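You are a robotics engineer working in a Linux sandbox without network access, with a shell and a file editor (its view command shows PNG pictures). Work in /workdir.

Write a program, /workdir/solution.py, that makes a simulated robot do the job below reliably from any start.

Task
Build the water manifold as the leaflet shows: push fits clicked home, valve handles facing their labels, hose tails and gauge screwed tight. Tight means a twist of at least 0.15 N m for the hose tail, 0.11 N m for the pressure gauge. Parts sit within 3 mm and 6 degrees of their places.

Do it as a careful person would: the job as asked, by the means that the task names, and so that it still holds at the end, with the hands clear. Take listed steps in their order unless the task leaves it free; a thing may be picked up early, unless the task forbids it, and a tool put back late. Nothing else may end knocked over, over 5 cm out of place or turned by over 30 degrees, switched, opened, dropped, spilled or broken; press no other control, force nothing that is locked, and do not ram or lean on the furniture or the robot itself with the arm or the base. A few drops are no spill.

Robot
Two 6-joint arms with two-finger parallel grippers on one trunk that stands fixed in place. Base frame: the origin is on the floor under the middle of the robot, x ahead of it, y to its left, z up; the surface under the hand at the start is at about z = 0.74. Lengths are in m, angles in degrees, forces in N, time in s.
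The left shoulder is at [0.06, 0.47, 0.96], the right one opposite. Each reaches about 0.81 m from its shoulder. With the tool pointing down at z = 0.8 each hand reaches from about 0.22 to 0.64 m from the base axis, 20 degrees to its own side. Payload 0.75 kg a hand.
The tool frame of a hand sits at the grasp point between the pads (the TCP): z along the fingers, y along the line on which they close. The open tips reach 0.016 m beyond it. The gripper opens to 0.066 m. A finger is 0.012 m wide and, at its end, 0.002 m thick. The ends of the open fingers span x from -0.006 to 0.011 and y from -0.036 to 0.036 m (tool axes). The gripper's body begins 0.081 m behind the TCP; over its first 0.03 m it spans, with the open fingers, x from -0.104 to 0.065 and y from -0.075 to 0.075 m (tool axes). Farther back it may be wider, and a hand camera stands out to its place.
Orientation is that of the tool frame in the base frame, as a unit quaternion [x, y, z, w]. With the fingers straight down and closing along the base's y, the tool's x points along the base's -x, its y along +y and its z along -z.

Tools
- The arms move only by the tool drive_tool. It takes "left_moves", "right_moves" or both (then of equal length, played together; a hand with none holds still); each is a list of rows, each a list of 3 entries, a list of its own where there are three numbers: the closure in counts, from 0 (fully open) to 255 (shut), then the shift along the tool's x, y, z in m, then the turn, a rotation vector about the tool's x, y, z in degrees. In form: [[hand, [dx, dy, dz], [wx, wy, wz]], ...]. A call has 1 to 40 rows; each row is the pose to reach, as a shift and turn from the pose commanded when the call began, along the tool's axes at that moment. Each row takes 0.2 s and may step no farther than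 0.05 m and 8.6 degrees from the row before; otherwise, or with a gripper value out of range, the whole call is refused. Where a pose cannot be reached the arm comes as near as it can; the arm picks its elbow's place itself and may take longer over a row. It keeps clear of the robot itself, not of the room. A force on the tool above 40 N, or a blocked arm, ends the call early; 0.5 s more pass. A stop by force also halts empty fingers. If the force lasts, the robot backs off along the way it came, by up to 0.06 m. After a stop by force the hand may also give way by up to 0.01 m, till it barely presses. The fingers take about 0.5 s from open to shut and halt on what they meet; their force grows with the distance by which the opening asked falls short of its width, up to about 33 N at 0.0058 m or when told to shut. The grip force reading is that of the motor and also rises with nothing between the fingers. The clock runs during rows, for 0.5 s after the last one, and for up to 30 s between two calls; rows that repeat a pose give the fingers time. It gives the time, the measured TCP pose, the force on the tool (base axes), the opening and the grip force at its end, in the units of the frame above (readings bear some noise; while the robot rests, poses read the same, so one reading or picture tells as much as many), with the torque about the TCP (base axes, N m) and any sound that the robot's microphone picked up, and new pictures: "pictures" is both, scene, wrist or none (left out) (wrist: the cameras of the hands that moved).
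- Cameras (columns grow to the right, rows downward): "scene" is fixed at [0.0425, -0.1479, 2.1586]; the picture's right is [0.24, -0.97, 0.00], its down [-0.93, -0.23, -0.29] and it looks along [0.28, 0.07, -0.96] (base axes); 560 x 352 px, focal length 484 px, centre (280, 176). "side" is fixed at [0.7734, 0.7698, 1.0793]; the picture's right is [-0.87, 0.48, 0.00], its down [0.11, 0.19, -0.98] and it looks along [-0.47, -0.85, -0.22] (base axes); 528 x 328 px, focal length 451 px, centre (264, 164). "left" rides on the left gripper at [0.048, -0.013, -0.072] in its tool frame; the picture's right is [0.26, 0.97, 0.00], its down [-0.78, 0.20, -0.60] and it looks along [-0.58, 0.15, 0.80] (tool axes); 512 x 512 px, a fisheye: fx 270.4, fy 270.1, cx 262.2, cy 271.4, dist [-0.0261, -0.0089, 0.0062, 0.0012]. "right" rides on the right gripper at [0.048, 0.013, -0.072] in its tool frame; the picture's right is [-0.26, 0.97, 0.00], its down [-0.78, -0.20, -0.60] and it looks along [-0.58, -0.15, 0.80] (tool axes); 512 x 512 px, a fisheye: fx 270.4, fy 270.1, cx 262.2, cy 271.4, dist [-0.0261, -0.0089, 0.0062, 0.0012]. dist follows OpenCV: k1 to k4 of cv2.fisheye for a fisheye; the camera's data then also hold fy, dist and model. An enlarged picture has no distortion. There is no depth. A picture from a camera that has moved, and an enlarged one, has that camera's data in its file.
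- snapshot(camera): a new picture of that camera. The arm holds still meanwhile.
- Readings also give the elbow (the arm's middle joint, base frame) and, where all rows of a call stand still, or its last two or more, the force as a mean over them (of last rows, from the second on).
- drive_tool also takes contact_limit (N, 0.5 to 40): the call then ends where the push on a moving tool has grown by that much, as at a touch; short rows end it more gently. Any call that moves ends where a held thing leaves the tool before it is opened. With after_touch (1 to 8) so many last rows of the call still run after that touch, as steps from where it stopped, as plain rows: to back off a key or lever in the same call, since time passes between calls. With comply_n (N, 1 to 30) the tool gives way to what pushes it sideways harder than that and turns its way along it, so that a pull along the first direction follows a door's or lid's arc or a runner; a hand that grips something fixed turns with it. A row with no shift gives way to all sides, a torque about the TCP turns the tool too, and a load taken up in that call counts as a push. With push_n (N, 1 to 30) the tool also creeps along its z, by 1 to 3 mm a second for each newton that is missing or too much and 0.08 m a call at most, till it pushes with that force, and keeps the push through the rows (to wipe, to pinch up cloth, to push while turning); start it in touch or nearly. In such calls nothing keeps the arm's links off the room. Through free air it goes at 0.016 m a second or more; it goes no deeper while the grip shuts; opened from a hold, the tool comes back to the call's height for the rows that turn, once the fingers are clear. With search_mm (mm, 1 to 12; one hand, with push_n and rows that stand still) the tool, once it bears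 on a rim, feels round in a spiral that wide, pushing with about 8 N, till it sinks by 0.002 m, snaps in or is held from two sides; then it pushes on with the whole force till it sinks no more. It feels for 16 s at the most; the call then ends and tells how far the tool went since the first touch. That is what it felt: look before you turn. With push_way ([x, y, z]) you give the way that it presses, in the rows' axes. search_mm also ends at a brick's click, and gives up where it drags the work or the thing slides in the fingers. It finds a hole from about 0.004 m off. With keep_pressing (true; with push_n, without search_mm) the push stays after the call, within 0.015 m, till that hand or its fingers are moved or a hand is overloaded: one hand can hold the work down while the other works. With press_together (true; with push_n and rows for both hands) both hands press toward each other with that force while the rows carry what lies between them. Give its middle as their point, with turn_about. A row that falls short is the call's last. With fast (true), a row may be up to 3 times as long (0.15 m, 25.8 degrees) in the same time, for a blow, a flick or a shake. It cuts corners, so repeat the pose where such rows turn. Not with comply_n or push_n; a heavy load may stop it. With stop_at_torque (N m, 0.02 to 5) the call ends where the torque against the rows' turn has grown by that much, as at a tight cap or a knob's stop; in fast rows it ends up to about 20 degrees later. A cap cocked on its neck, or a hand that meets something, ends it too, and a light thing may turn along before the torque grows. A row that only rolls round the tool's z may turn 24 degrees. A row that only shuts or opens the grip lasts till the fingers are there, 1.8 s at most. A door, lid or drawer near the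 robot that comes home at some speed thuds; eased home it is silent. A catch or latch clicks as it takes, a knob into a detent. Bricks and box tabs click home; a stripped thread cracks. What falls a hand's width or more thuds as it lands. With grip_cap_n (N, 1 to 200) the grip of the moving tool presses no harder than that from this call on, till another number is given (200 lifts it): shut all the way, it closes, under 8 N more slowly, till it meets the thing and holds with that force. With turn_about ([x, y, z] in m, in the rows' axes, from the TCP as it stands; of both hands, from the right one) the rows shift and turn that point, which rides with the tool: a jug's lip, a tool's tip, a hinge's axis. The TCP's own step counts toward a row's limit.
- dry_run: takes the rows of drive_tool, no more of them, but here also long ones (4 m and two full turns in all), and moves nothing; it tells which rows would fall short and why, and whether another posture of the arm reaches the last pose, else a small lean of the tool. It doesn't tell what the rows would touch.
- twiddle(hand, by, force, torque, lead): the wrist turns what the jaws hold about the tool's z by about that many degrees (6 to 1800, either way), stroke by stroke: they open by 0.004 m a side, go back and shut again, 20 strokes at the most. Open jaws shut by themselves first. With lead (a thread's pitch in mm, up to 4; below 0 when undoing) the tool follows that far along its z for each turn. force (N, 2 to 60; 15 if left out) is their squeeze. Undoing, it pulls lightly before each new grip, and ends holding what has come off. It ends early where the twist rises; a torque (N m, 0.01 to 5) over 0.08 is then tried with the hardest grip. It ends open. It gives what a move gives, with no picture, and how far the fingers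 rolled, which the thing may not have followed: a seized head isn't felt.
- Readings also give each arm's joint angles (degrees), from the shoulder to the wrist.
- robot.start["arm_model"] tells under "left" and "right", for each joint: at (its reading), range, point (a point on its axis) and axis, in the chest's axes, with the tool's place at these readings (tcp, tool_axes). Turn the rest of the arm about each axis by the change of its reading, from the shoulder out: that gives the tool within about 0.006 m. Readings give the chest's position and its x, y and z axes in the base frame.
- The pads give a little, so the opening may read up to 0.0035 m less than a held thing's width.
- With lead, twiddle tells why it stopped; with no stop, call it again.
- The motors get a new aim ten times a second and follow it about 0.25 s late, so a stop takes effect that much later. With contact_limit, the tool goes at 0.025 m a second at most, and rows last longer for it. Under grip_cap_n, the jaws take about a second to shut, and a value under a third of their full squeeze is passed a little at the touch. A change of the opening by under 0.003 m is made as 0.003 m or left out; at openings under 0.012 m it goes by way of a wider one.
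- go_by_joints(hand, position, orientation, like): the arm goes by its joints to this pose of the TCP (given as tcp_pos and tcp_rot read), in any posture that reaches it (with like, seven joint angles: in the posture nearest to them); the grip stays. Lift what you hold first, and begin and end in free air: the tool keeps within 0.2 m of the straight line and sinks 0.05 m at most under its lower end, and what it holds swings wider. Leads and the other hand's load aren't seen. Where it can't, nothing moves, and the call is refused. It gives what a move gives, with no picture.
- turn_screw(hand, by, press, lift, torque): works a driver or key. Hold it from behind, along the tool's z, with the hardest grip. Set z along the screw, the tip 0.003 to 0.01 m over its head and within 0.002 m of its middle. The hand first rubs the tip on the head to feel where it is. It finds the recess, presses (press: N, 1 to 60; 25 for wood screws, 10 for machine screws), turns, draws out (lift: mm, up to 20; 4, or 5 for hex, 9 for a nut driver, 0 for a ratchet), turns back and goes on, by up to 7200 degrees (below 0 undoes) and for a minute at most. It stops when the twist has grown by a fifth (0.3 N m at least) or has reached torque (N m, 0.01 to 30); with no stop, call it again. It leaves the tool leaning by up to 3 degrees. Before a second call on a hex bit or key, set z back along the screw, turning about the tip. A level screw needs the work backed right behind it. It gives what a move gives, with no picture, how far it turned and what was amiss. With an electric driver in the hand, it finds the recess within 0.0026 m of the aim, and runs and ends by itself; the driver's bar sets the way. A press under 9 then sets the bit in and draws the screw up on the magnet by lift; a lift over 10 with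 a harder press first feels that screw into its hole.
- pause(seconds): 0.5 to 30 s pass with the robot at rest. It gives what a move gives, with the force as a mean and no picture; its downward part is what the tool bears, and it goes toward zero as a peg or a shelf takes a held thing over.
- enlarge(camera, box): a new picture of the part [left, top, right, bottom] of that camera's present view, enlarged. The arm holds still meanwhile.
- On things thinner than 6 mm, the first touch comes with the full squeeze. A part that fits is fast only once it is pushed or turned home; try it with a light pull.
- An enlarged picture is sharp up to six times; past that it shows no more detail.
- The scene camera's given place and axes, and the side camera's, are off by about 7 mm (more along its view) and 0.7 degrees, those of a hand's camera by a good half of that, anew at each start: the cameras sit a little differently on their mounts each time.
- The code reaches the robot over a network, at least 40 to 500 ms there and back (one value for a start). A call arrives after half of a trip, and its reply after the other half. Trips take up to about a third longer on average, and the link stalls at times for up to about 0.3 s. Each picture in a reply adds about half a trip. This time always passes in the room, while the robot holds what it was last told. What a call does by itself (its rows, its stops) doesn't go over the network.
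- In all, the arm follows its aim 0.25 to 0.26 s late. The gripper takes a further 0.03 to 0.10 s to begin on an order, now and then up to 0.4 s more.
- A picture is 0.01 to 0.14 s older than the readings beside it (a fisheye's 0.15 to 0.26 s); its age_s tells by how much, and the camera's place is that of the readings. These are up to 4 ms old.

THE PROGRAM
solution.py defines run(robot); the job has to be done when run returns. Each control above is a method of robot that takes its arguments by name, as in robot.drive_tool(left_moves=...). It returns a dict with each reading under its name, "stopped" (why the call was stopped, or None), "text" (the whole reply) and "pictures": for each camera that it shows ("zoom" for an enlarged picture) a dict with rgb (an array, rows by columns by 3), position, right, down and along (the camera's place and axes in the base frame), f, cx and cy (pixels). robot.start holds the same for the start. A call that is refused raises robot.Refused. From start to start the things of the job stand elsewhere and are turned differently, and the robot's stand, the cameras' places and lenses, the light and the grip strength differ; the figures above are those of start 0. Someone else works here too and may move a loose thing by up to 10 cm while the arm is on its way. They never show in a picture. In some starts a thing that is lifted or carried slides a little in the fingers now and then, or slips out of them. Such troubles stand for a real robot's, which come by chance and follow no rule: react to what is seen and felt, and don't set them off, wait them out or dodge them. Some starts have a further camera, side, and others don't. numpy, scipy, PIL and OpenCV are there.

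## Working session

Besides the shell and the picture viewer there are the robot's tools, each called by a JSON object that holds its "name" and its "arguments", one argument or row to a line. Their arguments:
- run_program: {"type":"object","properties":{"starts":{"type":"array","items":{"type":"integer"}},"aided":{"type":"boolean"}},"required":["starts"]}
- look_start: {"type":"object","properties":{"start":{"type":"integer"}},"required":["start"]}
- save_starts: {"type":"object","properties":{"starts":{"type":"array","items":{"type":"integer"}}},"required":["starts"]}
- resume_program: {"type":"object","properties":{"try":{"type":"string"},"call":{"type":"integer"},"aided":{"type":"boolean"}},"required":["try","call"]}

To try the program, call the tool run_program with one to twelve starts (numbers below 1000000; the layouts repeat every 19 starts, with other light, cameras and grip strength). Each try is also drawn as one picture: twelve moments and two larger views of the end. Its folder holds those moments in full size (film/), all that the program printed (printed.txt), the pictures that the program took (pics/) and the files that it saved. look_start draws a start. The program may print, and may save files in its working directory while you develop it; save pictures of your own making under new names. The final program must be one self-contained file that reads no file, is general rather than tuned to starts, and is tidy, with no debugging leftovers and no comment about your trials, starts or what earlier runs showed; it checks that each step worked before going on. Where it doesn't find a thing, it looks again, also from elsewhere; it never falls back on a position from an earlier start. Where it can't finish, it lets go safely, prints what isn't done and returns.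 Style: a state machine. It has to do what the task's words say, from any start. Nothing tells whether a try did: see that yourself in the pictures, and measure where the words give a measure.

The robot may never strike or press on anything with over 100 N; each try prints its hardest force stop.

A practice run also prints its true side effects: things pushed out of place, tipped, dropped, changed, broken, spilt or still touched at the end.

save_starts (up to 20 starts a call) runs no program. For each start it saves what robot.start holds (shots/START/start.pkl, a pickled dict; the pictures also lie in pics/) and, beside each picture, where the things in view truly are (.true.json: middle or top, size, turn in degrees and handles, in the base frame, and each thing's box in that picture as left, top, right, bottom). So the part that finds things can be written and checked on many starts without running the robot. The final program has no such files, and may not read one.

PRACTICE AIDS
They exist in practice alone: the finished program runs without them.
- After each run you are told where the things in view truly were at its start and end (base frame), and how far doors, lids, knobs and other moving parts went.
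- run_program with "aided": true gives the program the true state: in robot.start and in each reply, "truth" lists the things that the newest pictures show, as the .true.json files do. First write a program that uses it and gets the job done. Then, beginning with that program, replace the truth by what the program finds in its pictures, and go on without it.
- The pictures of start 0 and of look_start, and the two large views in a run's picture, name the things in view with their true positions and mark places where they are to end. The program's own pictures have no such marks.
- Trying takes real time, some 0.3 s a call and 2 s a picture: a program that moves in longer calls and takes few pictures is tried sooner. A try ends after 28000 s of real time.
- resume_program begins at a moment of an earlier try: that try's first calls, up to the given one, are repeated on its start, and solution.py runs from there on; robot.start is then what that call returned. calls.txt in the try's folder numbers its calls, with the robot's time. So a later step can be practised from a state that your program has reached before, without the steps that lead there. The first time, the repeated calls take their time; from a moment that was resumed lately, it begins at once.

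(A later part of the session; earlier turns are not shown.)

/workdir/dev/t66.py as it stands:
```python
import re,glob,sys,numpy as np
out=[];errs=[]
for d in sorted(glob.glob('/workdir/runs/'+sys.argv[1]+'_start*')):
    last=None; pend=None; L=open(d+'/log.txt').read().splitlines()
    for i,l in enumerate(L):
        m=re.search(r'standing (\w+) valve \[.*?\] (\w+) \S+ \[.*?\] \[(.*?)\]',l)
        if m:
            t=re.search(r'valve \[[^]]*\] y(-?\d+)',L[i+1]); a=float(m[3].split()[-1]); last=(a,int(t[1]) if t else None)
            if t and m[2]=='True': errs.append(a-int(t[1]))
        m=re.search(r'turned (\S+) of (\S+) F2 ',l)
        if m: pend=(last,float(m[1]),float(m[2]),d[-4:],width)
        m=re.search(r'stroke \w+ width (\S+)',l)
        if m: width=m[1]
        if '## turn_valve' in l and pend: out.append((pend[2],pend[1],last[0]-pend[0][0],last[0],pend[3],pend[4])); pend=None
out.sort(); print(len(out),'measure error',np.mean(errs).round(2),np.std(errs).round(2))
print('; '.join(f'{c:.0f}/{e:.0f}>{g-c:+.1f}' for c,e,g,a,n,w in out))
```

```bash
cd /workdir && cat src/50_planning.py
```

```text
# ---------------------------------------------------------------------------------- planning
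BACK_OFF, LIFT = 0.055, 0.045       # the straight ways to and from a grip
FAR = 0.03                          # a gap wider than this is as good as any
LEAST_GAP = -1.8 * MM               # where nothing else will do, a finger may scrape along something
FINGER_GAPS = (0.008, 0.004)        # between an open finger and the part, at each side
AZIMUTHS = np.arange(0, 360, 15.0)
LEANS = (0, 15, 30, 40, 50, 58, 66, 75, 85, 95, 108, 117, 127, 140, 160, 180)
PLATFORM = box((-400, 205), (-620, 620), (0, 855))      # the robot's own, in the base frame


class Part:
    """One part, where it is, and how far it has got: loose, held, laid (in its place) or fast."""

    def __init__(self, kind, T, *others):
        self.kind, self.T, self.state, self.solids = kind, T, 'loose', kind.solids
        self.others = others        # poses that would look much the same from where it was seen
        self.tried = False          # whether a try at its socket has shown which end is which

    @property
    def middle(self):
        return apply(self.T, self.kind.middle)

    @property
    def is_aloft(self):
        """Whether it is up on the manifold."""
        return self.middle[2] > SOCKET_TOP * MM - 0.005

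    @property
    def mouth(self):
        return apply(self.T, [0, 0, self.kind.length])

    def blocks(self):
        return [block.moved(self.T) for block in self.kind.blocks]


Leg = collections.namedtuple('Leg', 'cost part arm place')      # one arm takes one part to one place


def part_spheres(kind, in_hand):
    """A group of spheres, like those of the hand, for a part that it holds."""
    spheres = [(0, 0, z, kind.radius + 2 * MM) for z in np.linspace(6 * MM, kind.length - 6 * MM, 5)]
    if not kind.is_round:
        spheres += [(-0.03, 0, z, 0.01) for z in (0.018, 0.033, 0.048)]
    spheres = np.array(spheres)
    return np.c_[apply(in_hand, spheres[:, :3]), spheres[:, 3], np.zeros(len(spheres))]


def clearance(tools, opening, blocks, groups=HAND):
    """The least gap between the blocks and the hand at each of these poses."""
    gaps = np.full(len(tools), FAR)
    if not len(tools):
        return gaps
    position, axes = tools[:, :3, 3], np.ascontiguousarray(np.swapaxes(tools[:, :3, :3], 1, 2))
    blocks = [b for b in blocks if b.distance(position[::1 + len(tools) // 400]).min() < 0.3]
    for group in groups:
        centre = group[:, :3].mean(0)
        size = (norm(group[:, :3] - centre, axis=1) + group[:, 3]).max()
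        origin = position + axes[:, 1] * np.reshape(group[0, 4] * opening / 2, (-1, 1))
        middles = origin + centre @ axes
        for block in blocks:
            i = np.flatnonzero((block.distance(middles) - size < gaps) & (gaps > -4 * MM))
            if len(i):
                points = origin[i, None] + group[:, :3] @ axes[i]
                found = block.distance(points.reshape(-1, 3)).reshape(len(i), -1) - group[:, 3]
                gaps[i] = np.minimum(gaps[i], found.min(1))
    return gaps


def forearm_clearance(arm, q, blocks):
    frames = joint_frames(arm.side, q + arm.offsets)
    elbow, wrist = (apply(inv(arm.board), frames[k][:, :3, 3]) for k in (2, 3))
    points = np.concatenate([wrist + t * (elbow - wrist) for t in (0.15, 0.35, 0.6)])
    tall = [b for b in blocks if b.frame[2, 3] + norm(b.half) > 0.09]
    return np.min([b.distance(points) for b in tall], 0).reshape(3, -1).min(0) - 0.04


def gap_cost(gap):
    scrape = np.where(gap < 0, 7 - 6000 * gap, 0)
    return np.where(gap > LEAST_GAP, 3 * np.exp(-np.maximum(gap, 0) / 0.0025) + scrape, np.inf)


def turning_cost(angle):
    return np.where(np.abs(wrap(angle)) < 1, 0, 2 + np.abs(wrap(angle)) / 90)


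def joint_cost(q):
    """How near joint angles are to a limit, to full stretch or to the wrist's singularity."""
    pitch = np.abs(q[..., 4])
    cost = (np.maximum(48 - q[..., 2], 0) / 14) ** 2 + (np.maximum(25 - pitch, 0) / 14) ** 2
    cost += (np.maximum(np.abs(q[..., [3, 5]]) - 140, 0) ** 2).sum(-1) / 900 + 0.4 * (q[..., 4] < 0)
    return np.where(((q > LOWEST) & (q < HIGHEST)).all(-1) & (pitch > LEAST_PITCH), cost, np.inf)


def posture_costs(arm, tools, ways):
    """The cost of reaching each tool pose and the poses on the ways from it, and the joints for it."""
    cost, joints = np.full(len(tools), np.inf), np.zeros((len(tools), 6))
    wrist = apply(arm.board, tools[:, :3, 3] - HAND_LENGTH * tools[:, :3, 2])
    i = np.flatnonzero((norm(wrist - SHOULDER[arm.side], axis=1) < 0.604) & (wrist[:, 0] > 0.13))
    plain = arm.joints(np.stack([tools[i]] + [way(tools[i]) for way in ways]), False)
    flipped = wrap((plain + arm.offsets) * [1, 1, 1, 1, -1, 1] + [0, 0, 0, 180, 0, 180]) - arm.offsets
    for q in (plain, flipped):
        each = joint_cost(q)
        smooth = (np.abs(q - q[0]).max((0, 2), initial=0) < 50) & (q[..., 4] * q[0, :, 4] > 0).all(0)
        total = np.where(smooth, 0.6 * each[0] + 0.4 * each.max(0), np.inf)
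        better = total < cost[i]
        cost[i[better]], joints[i[better]] = total[better], q[0, better]
    return cost, joints


def backed_off(tools):
    return tools @ shift(z=-BACK_OFF)


def lifted(tools):
    return shift(z=LIFT) @ tools


def pad_point(back):
    """The middle of the pads, so far from the TCP toward the tips."""
    return shift(2.5 * MM + 0.1 * back, 0, back)


def open_width(width, gap):
    return np.minimum(width + 2 * gap, WIDEST)


class Grips:
    """The ways to hold a kind of part: tool poses in its frame, by style and by azimuth about its axis."""

    def __init__(self, kind):
        styles = [(*station, lean, roll, back) for station in kind.stations for lean in LEANS
                  for roll in (0, 180) for back in kind.backs]
        if kind.family in ('riser', 'adaptor') and kind.length < WIDEST - 0.008:      # by its ends, as a last resort
            styles += [(kind.length / 2, kind.length / 2, 6, 90, roll, back) for roll in (90, -90) for back in kind.backs]
        z, radius, cost, self.lean, self.roll, back = np.transpose(styles)
        self.width = 2 * radius
        held = tool_turn(AZIMUTHS, self.lean[:, None], self.roll[:, None])
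        self.poses = shift(z=z[:, None]) @ held @ inv(pad_point(back))[:, None]
        n = 1 if kind.is_round else len(AZIMUTHS)
        tools, width = self.poses[:, :n].reshape(-1, 4, 4), np.repeat(self.width, n)
        gap = np.full(len(tools), -FAR)
        i = np.flatnonzero(clearance(tools, width + 0.002, kind.blocks, FACES) > 0.5 * MM)
        gap[i] = np.min([clearance(tools[i] @ shift(z=-k * 0.012), width[i] + 0.008, kind.blocks) for k in range(3)], 0)
        near = np.where(gap > -0.5 * MM, gap_cost(gap + 0.5 * MM), np.inf)
        self.cost = (cost + (back / 0.01) ** 2 / 2)[:, None] + near.reshape(-1, n) + 0 * AZIMUTHS
        self.usable = np.isfinite(self.cost).any(1, keepdims=True)
        self.blind = (1.5 * (self.roll > 0) * (self.lean > 10) + 0.4 * (self.lean < 25))[:, None]     # a poor view
        self.feeble = 6 * (self.width < 0.02)[:, None]      # too narrow to twist with


class Planner:
    """Chooses grips, places to set parts down and paths, clear of everything known."""

    def __init__(self, arms):
        self.arms = arms
        self.parts = []
        self.leaflet = []
        self.mirages = []       # parts that were not where they had been seen
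        self.last = None        # the style of the grip that was planned last
        self.grips = {kind: Grips(kind) for kind in KINDS if kind not in VALVES}
        self.grips.update(dict.fromkeys(VALVES, Grips(VALVES[0])))

    def obstacles(self, *spared):
        """All but the supports, grown a little: a finger may brush a support, but nothing else."""
        blocks = FIXTURES[len(SUPPORTS):] + self.leaflet + [PLATFORM.moved(inv(self.arms[0].board))]
        blocks += [b for part in self.parts if part not in spared and part.state != 'held' for b in part.blocks()]
        return [Block(b.frame, b.half + 1.5 * MM, b.is_round) for b in blocks]

    def hold_costs(self, arm, tools, width, blocks, ways=(backed_off, lifted)):
        """For tool poses that hold a part so wide: their cost, their joints and how wide to open there."""
        cost, joints = posture_costs(arm, tools, ways)
        width, opening = np.full(len(tools), width), np.zeros(len(tools))
        i = np.flatnonzero(np.isfinite(cost))
        shut = clearance(tools[i], width[i], SUPPORTS + blocks)
        cost[i[shut <= LEAST_GAP]] = np.inf
        i, shut = i[shut > LEAST_GAP], shut[shut > LEAST_GAP]
        if len(i):
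            shut = np.minimum(shut, forearm_clearance(arm, joints[i], blocks))
        best = np.full(len(i), np.inf)
        for extra, gap in zip((0, 0.8), FINGER_GAPS):
            k = np.flatnonzero(best > extra + gap_cost(shut))
            wide, at = open_width(width[i[k]], gap), tools[i[k]]
            free = np.minimum(shut[k], clearance(at, wide, SUPPORTS + blocks))
            for back in (0.015, 0.035):
                free = np.minimum(free, clearance(at @ shift(z=-back), wide, blocks))
            total = extra + gap_cost(free)
            better = total < best[k]
            best[k[better]], opening[i[k[better]]] = total[better], wide[better]
        cost[i] += best
        return cost + 3 * tools[:, 2, 1] ** 2 + np.maximum(tools[:, 2, 2] + 0.45, 0), joints, opening

    def grip_costs(self, arm, kind, places, blocks, wanted, **options):
        """Tables by place, style and azimuth: the cost of the wanted grips, their joints and their opening."""
        grips, index = self.grips[kind], []
        for n, place in enumerate(places):
            up = place[2] @ grips.poses
            lowest = np.min([up @ point for point in ((0.054, 0, -0.076, 1), (-0.1, 0, -0.111, 1))], 0)
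            style, azimuth = np.nonzero(wanted & (up[..., 2] < 0.4) & (np.abs(up[..., 1]) < 0.75) & (lowest > 0.018))
            index.append(np.c_[0 * style + n, style, azimuth])
        n, style, azimuth = index = tuple(np.vstack(index).T)
        tools = np.array(places)[n] @ grips.poses[style, azimuth]
        shape = (len(places),) + grips.cost.shape
        tables = np.full(shape, np.inf, np.float32), np.zeros(shape + (6,), np.float32), np.zeros(shape, np.float32)
        for table, values in zip(tables, self.hold_costs(arm, tools, grips.width[style], blocks, **options)):
            table[index] = values
        return tables

    def pick_costs(self, arm, kind, places, blocks, wanted=True):
        """Costs by what stays the same while a part is carried: a round part's azimuth does not."""
        own = self.grips[kind].cost
        table = self.grip_costs(arm, kind, places, blocks, wanted & np.isfinite(own))[0] + own
        return table.min(-1, keepdims=True) if kind.is_round else table

    def fit_costs(self, arm, kind, goal, blocks):
        """The same for a part's place in the manifold, where a valve may still be turned."""
        grips = self.grips[kind]
        table = self.grip_costs(arm, kind, [goal], blocks, grips.usable)[0][0] + grips.blind
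        if kind.is_round:
            return (table + grips.cost).min(-1, keepdims=True)
        return grips.cost + (table[:, None] + turning_cost(AZIMUTHS - AZIMUTHS[:, None])).min(-1)

    @staticmethod
    def spots(blocks):
        """Free places on the board, spread along it, each with the room around it."""
        x, y = np.meshgrid(np.arange(-0.16, 0.125, 0.01), np.arange(-0.37, 0.375, 0.01))
        points = np.c_[x.ravel(), y.ravel(), np.full(x.size, (BOARD_TOP + 9) * MM)]
        room = np.min([b.distance(points) for b in SUPPORTS[2:] + blocks], 0)
        room = np.minimum(room, 0.035 + np.minimum(0.165 - np.abs(points[:, 0] + 0.02), 0.4 - np.abs(points[:, 1])))
        worth = np.minimum(room, 0.075) - 0.012 * (points[:, 0] > 0.06) - 0.02 * np.abs(points[:, 1])
        spots = []
        while len(spots) < 7 and worth.max() > 0:
            k = worth.argmax()
            spots.append((shift(*points[k, :2], BOARD_TOP * MM), room[k]))
            worth[norm(points - points[k], axis=1) < 0.085] = 0
        return spots

    def rests(self, part, blocks):
        """Ways to set a part down for a new grip, and a cost for each."""
        kind, rests = part.kind, []
        for spot, room in self.spots(blocks):
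            if room > np.hypot(*kind.corners[:, :2].T).max() + 0.008:
                stand = {'riser': 0.6, 'washer': 0.3, 'gauge': 0.8}.get(kind.family, 0)
                rests += [(spot @ rz(yaw) @ kind.upright, stand) for yaw in AZIMUTHS[::24 if kind.is_round else 2]]
            if room > np.hypot(kind.length / 2, kind.radius) + 0.012 and kind is not WASHER:
                lying = min(kind.lying, key=lambda T: norm(T[2, :3] - part.T[2, :3]))
                rolls_off = 3 * kind.is_round * (spot[0, 3] < -0.125) * np.sin(rad(AZIMUTHS[::3])) ** 2
                rests += [(spot @ rz(yaw) @ lying, 0.5 + cost) for yaw, cost in zip(AZIMUTHS[::3], rolls_off)]
        return [T for T, _ in rests], np.array([cost for _, cost in rests])

    def least_pick_cost(self, part, blocks):
        return min(self.pick_costs(arm, part.kind, [part.T], blocks).min() for arm in self.arms)

    def route(self, part, goal, spared=(), later=None):
        """The first leg of the cheapest way to bring a part to the goal, with up to two new grips.

        With later, the part is first set down where it can still be taken once these blocks are there."""
        kind, blocks, regrip = part.kind, self.obstacles(part, *spared), 3.0
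        picks = [self.pick_costs(arm, kind, [part.T], blocks)[0] for arm in self.arms]
        best = Leg(np.inf, part, None, None)
        if not any(np.isfinite(pick).any() for pick in picks):
            return best
        blocks = blocks + (later or [])
        fits = [self.fit_costs(arm, kind, goal, blocks) for arm in self.arms]
        for arm, pick, fit in zip(self.arms, picks, fits):
            if later is None and (pick + fit).min() < best.cost:
                best = Leg((pick + fit).min(), part, arm, goal)
        places, extra = self.rests(part, blocks)
        for regrips in (1, 2):
            if best.cost < regrip * regrips + 2.5 or not places:
                break
            rests = [self.pick_costs(arm, kind, places, blocks, np.isfinite(pick) | np.isfinite(fit) | (regrips > 1))
                     for arm, pick, fit in zip(self.arms, picks, fits)]
            onward = extra + regrip + np.min([(rest + fit).min((1, 2)) for rest, fit in zip(rests, fits)], 0)
            if regrips > 1:
                onward = extra + regrip + np.min([(rest + (rest + onward[:, None, None]).min(0)).min((1, 2))
                                                  for rest in rests], 0)
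            for arm, pick, rest in zip(self.arms, picks, rests):
                total = (pick + rest).min((1, 2)) + onward
                if total.min() < best.cost:
                    best = Leg(total.min(), part, arm, places[total.argmin()])
        return best

    def grip(self, arm, part, place, fitting, near=None):
        """The best grip that takes a part to that place: tool pose, joints, width and opening."""
        kind, blocks = part.kind, self.obstacles(part)
        grips = self.grips[kind]
        put = self.fit_costs(arm, kind, place, blocks) if fitting else self.pick_costs(arm, kind, [place], blocks)[0]
        cost, joints, opening = (table[0] for table in
                                 self.grip_costs(arm, kind, [part.T], blocks, np.isfinite(put + grips.cost)))
        total = cost + grips.cost + put + (0 if near is None else np.abs(joints - near).max(-1) / 40)
        key = np.unravel_index(total.argmin(), total.shape)
        if not np.isfinite(total[key]):
            return None
        self.last = grips, key[0]
        return part.T @ grips.poses[key], joints[key].astype(float), grips.width[key[0]], float(opening[key])

    def regret(self):
        """Makes the last grip, and those like it, less likely to be chosen again."""
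        if self.last:
            grips, style = self.last
            grips.cost[(grips.lean == grips.lean[style]) & (grips.roll == grips.roll[style])] += 1.5
        self.last = None

    def placing(self, arm, part, in_hand, width, place, fitting):
        """How to hold a part at a place, given how it sits in the hand: cost, tool pose, joints and opening."""
        turns = np.arange(0, 360, 5.0) if part.kind.is_round or fitting else np.zeros(1)
        tools = place @ rz(turns) @ inv(in_hand)
        cost, joints, opening = self.hold_costs(arm, tools, width, self.obstacles(part))
        k = (cost + (0 if part.kind.is_round else turning_cost(turns))).argmin()
        return cost[k], tools[k], joints[k], opening[k]

    def stroke(self, part, angle):
        """The best grip to turn a standing part about its axis by the angle, or as far as one stroke goes.

        Gives the arm, the tool's pose, its joints, the width, the opening and the stroke's angle."""
        grips, best = self.grips[part.kind], (np.inf, None)
        step, needed = int(np.sign(angle)), int(np.ceil(abs(angle) / AZIMUTHS[1]))
        for arm in self.arms:
            cost, joints, opening = (table[0] for table in self.grip_costs(
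                arm, part.kind, [part.T], self.obstacles(part), grips.usable & (grips.lean[:, None] < 100),
                ways=(backed_off,)))
            smooth = np.abs(np.roll(joints, -step, 1) - joints).max(-1) < 40
            worst, narrowest = cost, opening
            for k in range(1, min(needed, 16) + 1):
                worst = np.where(np.roll(smooth, (1 - k) * step, 1), np.maximum(worst, np.roll(cost, -k * step, 1)), np.inf)
                narrowest = np.minimum(narrowest, np.roll(opening, -k * step, 1))
                total = worst + grips.cost + grips.blind + grips.feeble + 1.5 * np.log2(np.ceil(needed / k))
                key = np.unravel_index(total.argmin(), total.shape)
                if total[key] < best[0]:
                    self.last = grips, key[0]
                    best = total[key], (arm, part.T @ grips.poses[key], joints[key].astype(float), grips.width[key[0]],
                                        float(narrowest[key]), step * min(abs(angle), k * AZIMUTHS[1]))
        return best[1]

    def viewpoint(self, arm, target, azimuth, lean, distance):
        """The cost and the joints of a view of a point, with the fingers pointing at it about that way."""
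        turns = tool_turn(AZIMUTHS, np.arange(0, 61, 15.0)[:, None]).reshape(-1, 4, 4)
        tools, blocks = shift(*target) @ turns @ shift(z=-distance), SUPPORTS + self.obstacles()
        cost, joints = posture_costs(arm, tools, ())
        gap = np.minimum(clearance(tools, WIDEST, blocks), forearm_clearance(arm, joints, blocks))
        cost += gap_cost(gap - 0.02) + angle_between(tools[:, :3, 2], tool_turn(azimuth, lean)[:3, 2]) / 20
        return cost.min(), joints[cost.argmin()]

    def path(self, arm, goal, load=()):
        """Joint angles to go by, from where the arm is to the goal; load holds a held part's spheres.

        The legs between random postures are taken for free until the most promising ones have been checked."""
        blocks, groups, random = SUPPORTS + self.obstacles(), HAND + list(load), np.random.default_rng(0)
        ends = np.array([arm.q, goal])

        def room(q):
            tools = arm.tool(q)
            gap = np.minimum(clearance(tools, arm.opening, blocks, groups), forearm_clearance(arm, q, blocks))
            return tools[:, :3, 3], gap

        def risk(tcp):
            """Of losing a part that slips out there."""
            beyond = (tcp[..., 0] < -0.19) | (np.abs(tcp[..., 1]) > 0.45)
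            return bool(load) * (2500 * np.maximum(tcp[..., 2] - 0.08, 0) + 1000 * beyond)

        def fine(tcp, gap):
            near = end_gaps - 0.2 * np.abs(end_gaps) - 2 * MM + 0.2 * norm(tcp[..., None, :] - end_points, axis=-1)
            return gap > np.minimum(near.min(-1), 0.022)

        end_points, end_gaps = room(ends)
        for count in (60, 250, 600):
            nodes = np.vstack([ends, self.waypoints(arm, ends, count, random)])
            tcp, gap = room(nodes)
            nodes, tcp = nodes[fine(tcp, gap)], tcp[fine(tcp, gap)]
            length = norm(tcp - tcp[:, None], axis=2)
            graph = 30 + np.abs(nodes - nodes[:, None]).max(2) + length * (100 + 0.8 * risk((tcp + tcp[:, None]) / 2))
            checked = np.eye(len(nodes), dtype=bool)
            for _ in range(40):
                far, before = dijkstra(graph, indices=[0, 1], return_predecessors=True)
                if np.isinf(far[1, 0]):
                    break
                stops = [0]
                while stops[-1] != 1:
                    stops.append(before[1, stops[-1]])
                if checked[stops[:-1], stops[1:]].all():
                    return nodes[stops[1:]]
                promise = np.where(checked, np.inf, far[0, :, None] + graph + far[1])
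                a, b = np.unravel_index(np.argsort(promise, axis=None)[:60], graph.shape)
                t = np.linspace(0, 1, 25)[:, None, None]
                way, gap = room((nodes[a] + t * (nodes[b] - nodes[a])).reshape(-1, 6))
                way, gap = way.reshape(len(t), -1, 3), gap.reshape(len(t), -1)
                free = fine(way, gap).all(0) & (norm(way - way[0] - t * (way[-1] - way[0]), axis=2).max(0) < 0.17)
                free &= way[..., 2].min(0) > np.minimum(way[0, :, 2], way[-1, :, 2]) - 0.035
                cost = 30 + np.abs(nodes[a] - nodes[b]).max(1) + 3000 * (FAR - gap.mean(0))
                cost += (norm(np.diff(way, axis=0), axis=2) * (100 + risk(way[1:]))).sum(0)
                graph[a, b] = graph[b, a] = np.where(free, cost, np.inf)
                checked[a, b] = checked[b, a] = True
        raise Trouble(f'no free path for the {arm.side} arm')

    @staticmethod
    def waypoints(arm, ends, count, random):
        """Postures above both ends of a way, drawn in toward the shoulder, and strewn about between them."""
        t = np.clip(random.uniform(-0.3, 1.3, (count, 1)), 0, 1)
        q = ends[0] + t * (ends[1] - ends[0])
        q[:, 3:] += random.normal(0, 30, (count, 3)) * random.random((count, 1))
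        tools, (a, b) = arm.tool(q), arm.tool(ends)[:, :3, 3]
        tools[:, :3, 3] = a + t * (b - a) + random.normal(0, 0.08, (count, 3)) * random.random((count, 1))
        tools[:, 2, 3] = random.uniform(0.07, 0.36, count)
        found = [arm.joints(tools, q[:, 4] < 0)]
        for end in ends:
            found.append(arm.joints(shift(z=np.array([0.03, 0.06, 0.12, 0.2])) @ arm.tool(end), end[4] < 0))
            found.append([np.r_[end[0], -12, 100, wrist] for wrist in (end[3:], (0, 60, 0))])
        found = np.vstack(found)
        return found[np.isfinite(joint_cost(found))]
```

```bash
cd /workdir && cat src/40_arm.py; cat dev/t65.py; cat dev/t67.py; cat dev/lg.sh
```

```text
# ---------------------------------------------------------------------------------- the arms
SHOULDER = dict(left=(0.06, 0.47, 0.96), right=(0.06, -0.47, 0.96))
UPPER_ARM, FOREARM, HAND_LENGTH = (0.06, 0.0, 0.3), 0.3, 0.1997
LOWEST = np.array([-40, -60, 30, -170, -100, -170])      # joint angles that the program keeps within
HIGHEST = np.array([85, 68, 152, 170, 115, 170])
LEAST_PITCH = 9                                          # the wrist is singular at zero
MOST_ROWS = 40
COMPLIANCE = np.array([0.13, 0.13, 0.11, 0.65, 0.35, 0.65])      # degrees per N m


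def joint_frames(side, q):
    """The frames of the six joints and of the tool, in the base frame."""
    s = -1 if side == 'left' else 1
    q = np.moveaxis(np.asarray(q, float), -1, 0)
    links = (shift(*SHOULDER[side]) @ rz(s * q[0]), ry(q[1]), shift(*UPPER_ARM) @ ry(q[2] - 90),
             shift(FOREARM) @ rx(s * q[3]), ry(q[4]), rx(s * q[5]), shift(HAND_LENGTH) @ ry(90))
    return list(itertools.accumulate(links, np.matmul))


def forward(side, q):
    return joint_frames(side, q)[-1]


def inverse(side, T, flipped=False):
    """The joint angles for tool poses (NaN where out of reach); flipped bends the wrist the other way."""
    s = -1 if side == 'left' else 1
    wrist = T[..., :3, 3] - HAND_LENGTH * T[..., :3, 2] - SHOULDER[side]
    azimuth, out, far = heading(wrist), np.hypot(wrist[..., 0], wrist[..., 1]), norm(wrist, axis=-1)
    upper, offset = norm(UPPER_ARM), deg(np.arctan2(UPPER_ARM[0], UPPER_ARM[2]))
    with np.errstate(invalid='ignore'):
        rise = np.arccos((upper ** 2 + far ** 2 - FOREARM ** 2) / (2 * upper * far))
        bend = np.arccos((far ** 2 - upper ** 2 - FOREARM ** 2) / (2 * upper * FOREARM))
    shoulder, elbow = deg(np.arctan2(out, wrist[..., 2]) - rise) - offset, deg(bend) + offset
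    M = ry(90 - shoulder - elbow) @ rz(-azimuth) @ T @ ry(-90)
    way = np.where(flipped, -1, 1)
    return np.stack([s * azimuth, shoulder, elbow, s * deg(np.arctan2(way * M[..., 1, 0], -way * M[..., 2, 0])),
                     way * deg(np.arccos(np.clip(M[..., 0, 0], -1, 1))),
                     s * deg(np.arctan2(way * M[..., 0, 1], way * M[..., 0, 2]))], -1)


def jacobian(side, q, point=None):
    """How a point of the hand (the TCP if none) moves and turns with each joint, per radian."""
    s = -1 if side == 'left' else 1
    frames = np.array(joint_frames(side, q))
    axes = frames[np.arange(6), :3, [2, 1, 1, 0, 1, 0]] * np.array([s, 1, 1, s, 1, s])[:, None]
    point = frames[6, :3, 3] if point is None else point
    return np.hstack([np.cross(axes, point - frames[:6, :3, 3]), axes]).T


def gravity_torques(side, q):
    frames = joint_frames(side, q)
    shoulder, elbow, wrist = (frames[k][:3, 3] for k in (0, 2, 3))
    masses = ((0.8, (shoulder + elbow) / 2, 2), (0.75, (elbow + wrist) / 2, 3),
              (1.0, wrist + 0.08 * frames[6][:3, 2], 6))
    return sum(-9.81 * kg * jacobian(side, q, at)[2] * (np.arange(6) < joints) for kg, at, joints in masses)


class Trouble(Exception):
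    """A step did not go as planned; the state machine recovers from it."""


class Arm:
    """One arm: its calibration against the board, and moves that make up for sag and friction."""

    def __init__(self, robot, side, board):
        self.robot, self.side = robot, side
        self.board = board                  # the board's pose, as this arm finds it
        self.offsets = np.zeros(6)          # true joint angles less the readings
        self.cov = np.diag(np.r_[rad([1.5, 1.5, 1.5, 2.5, 2.5, 4]), 0.02, 0.02, 0.004, rad([0.1, 0.1, 0.8])] ** 2)
        self.mount = None                   # the tool's pose in the hand camera's frame
        self.tint = None                    # that camera's colour cast
        self.bias = np.zeros(6)             # the lag of each joint that the model of sag and friction misses
        self.closure, self.squeeze, self.heard = 0, 200, ''
        self.take(robot.start)
        self.at_rest()

    def at_rest(self):
        """Takes the motors' command to be what holds the arm where it is, as it is after any stop."""
        self.way = np.zeros(6)
        self.command = self.q + self.lead(self.q, self.way)

    def take(self, reply):
        """Notes the readings of a reply. The tool's pose reads finer than the joints, so both are used."""
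        side = self.side
        q = np.delete(np.array(reply[side + '_joint angles'], float), 2)
        T = forward(side, q)
        turned = Rotation.from_quat(reply[side + '_tcp_rot']) * Rotation.from_matrix(T[:3, :3].T)
        weight = 1 / np.array([1e-4] * 3 + [6e-4] * 3)
        A = jacobian(side, q) * weight[:, None]
        miss = np.r_[reply[side + '_tcp_pos'] - T[:3, 3], turned.as_rotvec()] * weight
        self.q = q + deg(np.linalg.solve(A.T @ A + np.eye(6) / rad(0.035) ** 2, A.T @ miss))
        self.opening = reply[side + '_opening']
        back = self.board[:3, :3].T
        self.force = back @ reply.get(side + '_mean force', reply[side + '_ft_force'])
        self.torque = back @ reply[side + '_ft_torque']
        self.reply = reply
        self.heard += ' '.join(re.findall('^heard:.*', reply['text'], re.MULTILINE))
        return reply

    def tool(self, q=None):
        """The tool's true pose on the board."""
        return inv(self.board) @ forward(self.side, (self.q if q is None else q) + self.offsets)

    def camera(self):
        return self.tool() @ inv(self.mount)

    def joints(self, T, flipped=None):
        """The joint readings at which the tool truly has the poses T."""
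        return inverse(self.side, self.board @ T, self.q[4] < 0 if flipped is None else flipped) - self.offsets

    def sight(self):
        """How the board would seem to move with each error of the calibration."""
        J = jacobian(self.side, self.q + self.offsets, np.zeros(3))
        return np.hstack([-adjoint(inv(self.board)) @ J, np.eye(6)])

    def slack(self):
        """What the calibration cannot explain, as a motion of the board."""
        return spread(0.5, 0.25, self.tool() @ shift(z=-0.1))

    def board_doubt(self):
        H = self.sight()
        return H @ self.cov @ H.T + self.slack()

    def calibrate(self, fit):
        """Learns from a fit of the board in this arm's camera."""
        H = self.sight()
        gain = self.cov @ H.T @ np.linalg.inv(self.board_doubt() + fit.cov)
        step = gain @ untwist(self.camera() @ fit.T)
        self.offsets = self.offsets + deg(step[:6])
        self.board = self.board @ twist(step[6:])
        self.cov = self.cov - gain @ H @ self.cov
        self.cov[6:, 6:] += spread([0.25, 0.25, 0], [0, 0, 0.04])      # the board is loose

    def lead(self, q, way, wrench=None):
        """How far the command must run ahead of joints that move that way, with that wrench on the work."""
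        torque = gravity_torques(self.side, q)
        if wrench is not None:
            R = self.board[:3, :3]
            torque = torque - jacobian(self.side, q).T @ np.r_[R @ wrench[:3], R @ wrench[3:]]
        friction = np.array([0.1, 0.2, 0.33, 0.24, 0.22, 0.24]) + [0, 0.075, 0, 0, 0, 0] * np.abs(torque)
        return self.bias + [0, -0.15, 0, 0, -0.07, 0] - COMPLIANCE * torque + way * friction

    def go(self, q, splits=3):
        """Goes by the joints, in free air; where the robot finds no such way, in shorter legs."""
        way = np.clip(self.way + (q - self.q) / 0.05, -1, 1)
        command = q + self.lead(q, way) - self.bias / 2
        aim = forward(self.side, command)
        try:
            self.take(self.robot.go_by_joints(
                hand=self.side, position=aim[:3, 3].tolist(), like=np.insert(command, 2, 0).tolist(),
                orientation=Rotation.from_matrix(aim[:3, :3]).as_quat().tolist()))
            self.command, self.way, self.bias = command, way, self.bias / 2
        except self.robot.Refused as refusal:
            log('REFUSED', splits, self.side, self.q.round(), q.round(), refusal)  #dev
            if splits:
                stops = self.q + np.outer((0.5, 0.35, 0.65), q - self.q)
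                self.go(max(stops, key=lambda stop: min(abs(stop[4]), LEAST_PITCH)), splits - 1)
                self.go(q, splits - 1)
            elif q[4] * self.q[4] > 0:
                self.follow([q])
        self.check_arrival(q)

    def glide(self, q):
        """Goes the same way gently, in rows; these cannot pass a straight wrist."""
        n = int(np.ceil((np.abs(q - self.q) / [3, 3, 3, 6, 6, 6]).max()))
        path = np.linspace(self.q, q, n + 1)[1:]
        straight = np.flatnonzero(np.abs(path[:-1, 4]) < LEAST_PITCH)
        if len(straight):
            self.follow(path[:straight[0]])
            self.go(path[straight[-1] + 1])
            path = path[straight[-1] + 2:]
        self.follow(path)
        self.check_arrival(q)

    def check_arrival(self, q):
        if self.reply['stopped'] or np.abs(self.q - q).max() > 5:
            self.at_rest()
            raise Trouble(f'the {self.side} arm did not get where it was sent')

    def send(self, commands, **options):
        """Plays joint commands as rows of drive_tool, with more rows between those too far apart."""
        steps = []
        for before, command in zip([self.command] + list(commands), commands):
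            poses = forward(self.side, np.linspace(before, command, 9))
            d = np.array([untwist(T) for T in inv(poses[:-1]) @ poses[1:]]) * 8
            n = 1 + int(max(norm(d[:, :3], axis=1).max() / 0.04, deg(norm(d[:, 3:], axis=1)).max() / 7.5))
            steps += list(np.linspace(before, command, n + 1)[1:])
        pictures = options.pop('pictures', 'none')
        while steps:
            moves = [untwist(T) for T in inv(forward(self.side, self.command)) @ forward(self.side, steps[:MOST_ROWS])]
            moves = list(itertools.takewhile(lambda d: norm(d[3:]) < rad(150), moves))
            rows = [[self.closure, d[:3].tolist(), deg(d[3:]).tolist()] for d in moves]
            try:
                self.take(self.robot.drive_tool(**{self.side + '_moves': rows}, **options, grip_cap_n=self.squeeze,
                                                pictures=pictures if len(rows) == len(steps) else 'none'))
            except self.robot.Refused as refusal:
                raise Trouble(f'the {self.side} arm refused a move: {refusal}')
            self.command, steps = steps[len(rows) - 1], steps[len(rows):]
            if self.reply['stopped']:
                self.at_rest()
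                break
        return self.reply

    def follow(self, path, hold=0, wrench=None, joints=6, **options):
        """Follows joint angles, one row each; only so many joints from the shoulder get a new command.

        With a wrench it works against something, and a stop is no trouble."""
        if not len(path):
            return
        if not np.isfinite(path).all():
            raise Trouble(f'the {self.side} arm cannot reach there')
        commands, before, start = [], self.q, self.q
        for q in path:
            self.way = np.clip(self.way + (q - before) / 0.04, -1, 1)
            commands.append(np.where(np.arange(6) < joints, q + self.lead(q, self.way, wrench), self.command))
            before = q
        stopped = self.send(commands + commands[-1:] * hold, **options)['stopped']
        if wrench is None:
            if stopped:
                raise Trouble(f'the {self.side} arm was {stopped}')
            asked = (np.abs(self.way) > 0.9) & (np.abs(path[-1] - start) > 0.04) & (np.arange(6) < joints)
            gain = np.array([0.6, 0.6, 0.6, 0.15, 0.5, 0.15])
            self.bias += asked * gain * np.clip(path[-1] - self.q, -0.4, 0.4)

    def line(self, goal, pace=0.02, **options):
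        """Moves the tool straight to a pose, by the pace in each row."""
        start = self.tool()
        d = untwist(inv(start) @ goal)
        n = int(max(1, np.ceil(norm(d[:3]) / pace), np.ceil(deg(norm(d[3:])) / 5)))
        self.follow(self.joints(np.array([start @ twist(d * k / n) for k in range(1, n + 1)])), **options)

    def settle(self, point, goal, within=0.6 * MM, tries=4):
        """Brings a point of the hand (tool frame) to the goal, with the large joints alone."""
        for _ in range(tries):
            here = apply(self.tool(), point)
            if norm((goal - here) * [1, 1, 0.6]) < within:
                break
            J = jacobian(self.side, self.q + self.offsets, apply(self.board, here))[:3, :3]
            step = deg(np.linalg.solve(J, self.board[:3, :3] @ (goal - here)))
            self.follow([self.q + np.r_[step, 0, 0, 0]], joints=3)
        return goal - apply(self.tool(), point)

    def grip(self, opening, squeeze=None, hold=0, **options):
        """Moves the fingers only."""
        self.closure = int(np.clip(255 * (1 - opening / WIDEST), 0, 255))
        self.squeeze = squeeze or self.squeeze
        return self.send([self.command] * (1 + hold), **options)


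import re,glob,sys
rows=[]
for d in sorted(glob.glob('/workdir/runs/03[02]_start*')):
    cur=None
    for l in open(d+'/log.txt'):
        if '## take_thread hose' in l: cur=dict(name=d[-4:]+l.split()[-2][0],s=[],v0=None); rows.append(cur)
        elif '## check_tight' in l: cur=None
        elif cur is not None:
            m=re.search(r'turned (\S+) of (\S+) F(\d+)',l)
            if m: turn=(-float(m[1]),-float(m[2]),int(m[3]))
            m=re.search(r'twist (\S+) idle (\S+)',l)
            if m: tw=float(m[1])
            if 'truth total' in l:
                v=re.search(r'valve \[[^]]*\] y(-?\d+)',l); t=re.search(r'tail \[[^]]*\] y(-?\d+)',l)
                if v and t:
                    if turn[2]<20: cur['v0']=int(v[1])
                    else: cur['s'].append((tw,turn[0],turn[1],int(v[1]),int(t[1])-int(v[1])))
if __name__=='__main__':
  for r in rows:
    print(r['name'],r['v0'],'|',' '.join(f"{tw:.2f}:{v}"+(f"({rel-r['s'][-1][4]})" if rel!=r['s'][-1][4] else '') for tw,a,b,v,rel in r['s']))
from world import *
arms,plan,d=dumped('032_start3053/trouble567.pkl')
print([(p.kind.name,(p.middle*1000).round()) for p in plan.parts if p.state=='loose'], (plan.leaflet[0].frame[:3,3]*1000).round())
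ck=pickle.load(open('/workdir/runs/032_start3053/ck9.pkl','rb'))
T=[T for n,T,st,o in ck['parts'] if 'washer' in n and st=='loose'][0]; print(T.round(3))
p=Part(WASHER,T); plan.parts.append(p); slot=SLOTS[9]
for least in (-1.8,-2.5,-3.2,-4):
  sol.LEAST_GAP=least*MM; out=[]
  for dx,dz in ((0,0),(-.7,.4),(-1.5,0),(-1.5,-.5),(1,0)):
    p.T=shift(dx*MM,0,dz*MM)@T; leg=plan.route(p,slot.target); out.append(round(float(leg.cost),1))
    if leg.arm and dx==0:
        tool,q,w,o=plan.grip(leg.arm,p,leg.place,leg.place is slot.target)
        print('  ',tool[:3,2].round(2),tool[:3,1].round(2),q.round(),w,round(o,4),[(i,round(clearance(tool[None],o,[b])[0]*1000,1)) for i,b in enumerate(SUPPORTS+plan.obstacles(p)) if clearance(tool[None],o,[b])[0]<0.003])
  print(least,out)
#!/bin/bash
# lg.sh run from to [pattern]: a run's log between two times
awk -v a=$2 -v b=$3 '$1>=a && $1<=b' /workdir/runs/$1/log.txt | grep -v "joints allow" | grep -E "${4:-.}" | sed -E 's/np.float64\(([^)]*)\)/\1/g; s/\| pipe \[[^]]*46.\] y-90.0 t0//; s/ +/ /g; s/\[ /[/g; s/\. / /g; s/\.\]/]/g' | cut -c1-${5:-170}
```

```bash
cd /workdir && python dev/t65.py | cut -c1-200 | tail -42
```

```text
art0y 1 | inf:0(2) 0.23:-1 0.20:-3
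art0b -1 | inf:-2 0.19:-4 0.21:-7
art0r 2 | inf:1 0.10:1(-1) 0.13:0 0.15:0 0.17:0
3040y 2 | inf:0 0.20:-2 0.21:-3
3040b -1 | inf:-2 0.14:-4 0.17:-6(1) 0.12:-7 0.14:-9(1) 0.14:-9 0.26:-10 0.19:-10
3040r 2 | inf:1(1) 0.17:0(1) 0.23:-2 0.23:-5
3041y 0 | inf:-1(1) 0.13:-3 0.19:-3 0.00:-3(1) inf:-5(1) 0.16:-7(1) 0.09:-7(1) 0.09:-8 0.26:-14
3041b 1 | inf:-4 0.19:-6 0.24:-9
3041r 2 | inf:1 0.20:-1 0.22:-5
3042y 1 | inf:0 0.20:-2 0.25:-4
3042b 0 | inf:-2(3) 0.05:-2(1) inf:-2 0.18:-4 0.23:-6
3042r 2 | inf:2 0.23:-1 0.16:-3 0.06:-5 inf:-6 0.09:-7 0.16:-8(1) 0.16:-8
3045y 1 | inf:0 0.19:-3 0.20:-6
3045b 1 | inf:1(1) 0.19:1 0.10:0(1) 0.10:-1(1) 0.23:-1
3045r 2 | inf:2 0.15:-1(1) 0.17:-3 0.21:-8 0.19:-12
3046y -1 | inf:-1(-359) 0.20:-3(-359) 0.20:-3
3046b -1 | inf:-1(2) 0.18:-2 0.14:-4 0.24:-8
3046r 2 | inf:1 0.23:-1 0.19:-3
3048y 1 | inf:0(1) 0.21:-3(1) 0.20:-5
3048b 0 | inf:0 0.21:-1 0.24:-2
3048r 4 | inf:3(3) 0.26:1(3) 0.20:1
3050y 1 | inf:0(1) 0.17:0(1) 0.15:0(1) 0.24:0 0.17:-1
3050b 1 | inf:-1(3) 0.13:-1 0.27:-5 0.25:-8
3050r 1 | inf:0 0.20:-2 0.16:-4 0.22:-7
3052y 2 | inf:2(-1) 0.03:2 inf:1(-1) 0.20:-1(-1) 0.18:-4
3052b -5 | inf:-6(1) 0.16:-6(1) 0.25:-10(1) 0.20:-13
3052r 2 | inf:1(1) 0.18:1(1) 0.17:1(1) 0.12:0 0.24:-2
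3053y 0 | inf:0(2) 0.14:-2 0.14:-5 0.21:-10 0.23:-14
3053b 1 | inf:0 0.13:-3(1) 0.18:-6 0.14:-9 0.23:-13
3053r 1 | inf:0 0.21:-2(-1) 0.29:-4
3055y -1 | inf:-1 0.20:-3 0.14:-3(-1) 0.21:-6
3055b 0 | inf:0 0.28:-2 0.12:-4 0.22:-7
3055r 0 | inf:-1(-1) 0.15:-4(-1) 0.24:-7(-1) 0.26:-11
3057y 1 | inf:1 0.21:0 0.12:1 0.21:1
3057b 0 | inf:-1(1) 0.09:-1(1) 0.14:-1 0.14:-2 0.21:-3(1) 0.21:-4
3057r 1 | inf:0(1) 0.25:-2 0.15:-4 0.23:-7
3058y 0 | inf:-1(-1) 0.16:-4(-1) 0.19:-6(-1) 0.22:-9
3058b 0 | inf:-1(1) 0.24:-4 0.18:-7
3058r 1 | inf:0 0.19:-2 0.22:-4
```

```bash
cd /workdir && cp -r src src_v32 && python dev/t66.py 032 | tail -30; grep -h "twist .* idle" runs/032_start3053/log.txt | awk '{print $3,$5,$7}' | tr '\n' ';' | cut -c1-2500
```

```text
79 measure error -26.98 95.06
-110/-109>-0.7; -105/-104>+0.5; -99/-99>+0.7; -99/-98>+1.9; -94/-94>+0.3; -75/-74>-0.5; -45/-44>+1.1; -3/-2>-1.8; -2/-2>+1.4; 2/2>+0.3; 3/2>-1.0; 3/3>+2.5; 3/2>+1.9; 3/3>+2.0; 3/3>+2.4; 4/3>+1.7; 4/4>-0.7; 4/4>+1.6; 4/4>-1.1; 5/4>+1.5; 5/4>-4.0; 5/5>+0.4; 5/5>-0.9; 6/6>+2.3; 6/6>+2.2; 6/6>-2.3; 6/6>+1.8; 7/6>+2.1; 7/7>-0.7; 8/7>+1.7; 8/8>+2.3; 8/8>+2.0; 8/8>+2.1; 9/8>+2.4; 9/8>+2.2; 9/8>+0.0; 10/10>-0.9; 10/10>+0.9; 12/11>+1.9; 12/12>+0.9; 13/13>-2.5; 13/13>+1.2; 14/13>-1.8; 14/14>+0.3; 41/40>-1.6; 45/44>-1.2; 47/46>+0.4; 48/47>-0.3; 50/50>-1.0; 50/50>-0.3; 51/50>-0.1; 52/51>-0.4; 58/58>-2.2; 60/59>-1.2; 60/60>+0.2; 60/60>+0.4; 61/61>-2.6; 61/61>-1.3; 65/64>+0.2; 74/73>-0.3; 75/74>+10.0; 75/74>+0.4; 75/74>-1.0; 75/74>+0.2; 75/74>+0.1; 80/79>-1.6; 80/79>-2.9; 81/80>+0.7; 90/89>+0.0; 110/109>-0.1; 111/110>+0.4; 111/110>+0.0; 111/110>+1.9; 111/110>+0.3; 115/114>+0.2; 116/115>-0.5; 116/116>-0.5; 116/116>+0.2; 116/116>-0.2
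0.028 -0.039 90;0.021 -0.070 180;-0.005 -0.087 271;0.004 -0.067 361;0.016 -0.050 452;0.027 -0.066 542;-0.008 -0.060 632;0.026 -0.055 722;0.031 -0.103 813;0.002 -0.061 903;0.005 -0.027 993;0.047 -0.098 1084;0.010 -0.096 1110;inf -0.116 1128;0.138 -0.106 1130;0.145 -0.040 1133;0.215 -0.093 1137;0.225 -0.101 1141;0.042 -0.082 105;0.005 -0.065 210;-0.009 -0.048 315;-0.001 -0.064 420;0.028 -0.056 525;0.054 -0.071 630;-0.008 -0.086 736;0.032 -0.017 841;0.054 -0.074 946;0.016 -0.069 1051;-0.022 -0.016 1110;inf -0.042 1129;0.130 -0.059 1131;0.184 -0.053 1135;0.144 -0.057 1138;0.227 -0.067 1142;0.035 -0.026 135;0.017 -0.058 270;0.051 -0.046 405;0.077 -0.009 540;0.036 -0.013 676;0.067 -0.037 810;0.058 0.004 945;0.102 -0.066 1080;0.015 -0.015 1110;inf -0.039 1131;0.207 -0.067 1133;0.292 -0.024 1134;-0.009 -0.045 105;-0.016 -0.090 211;-0.033 -0.041 316;-0.018 -0.039 421;0.015 0.002 526;0.046 -0.094 632;0.026 -0.026 737;0.057 -0.044 843;0.008 -0.060 948;0.034 -0.078 1053;0.144 -0.020 1059;0.226 -0.059 1098;0.271 -0.054 1122;0.221 -0.047 1146;
```

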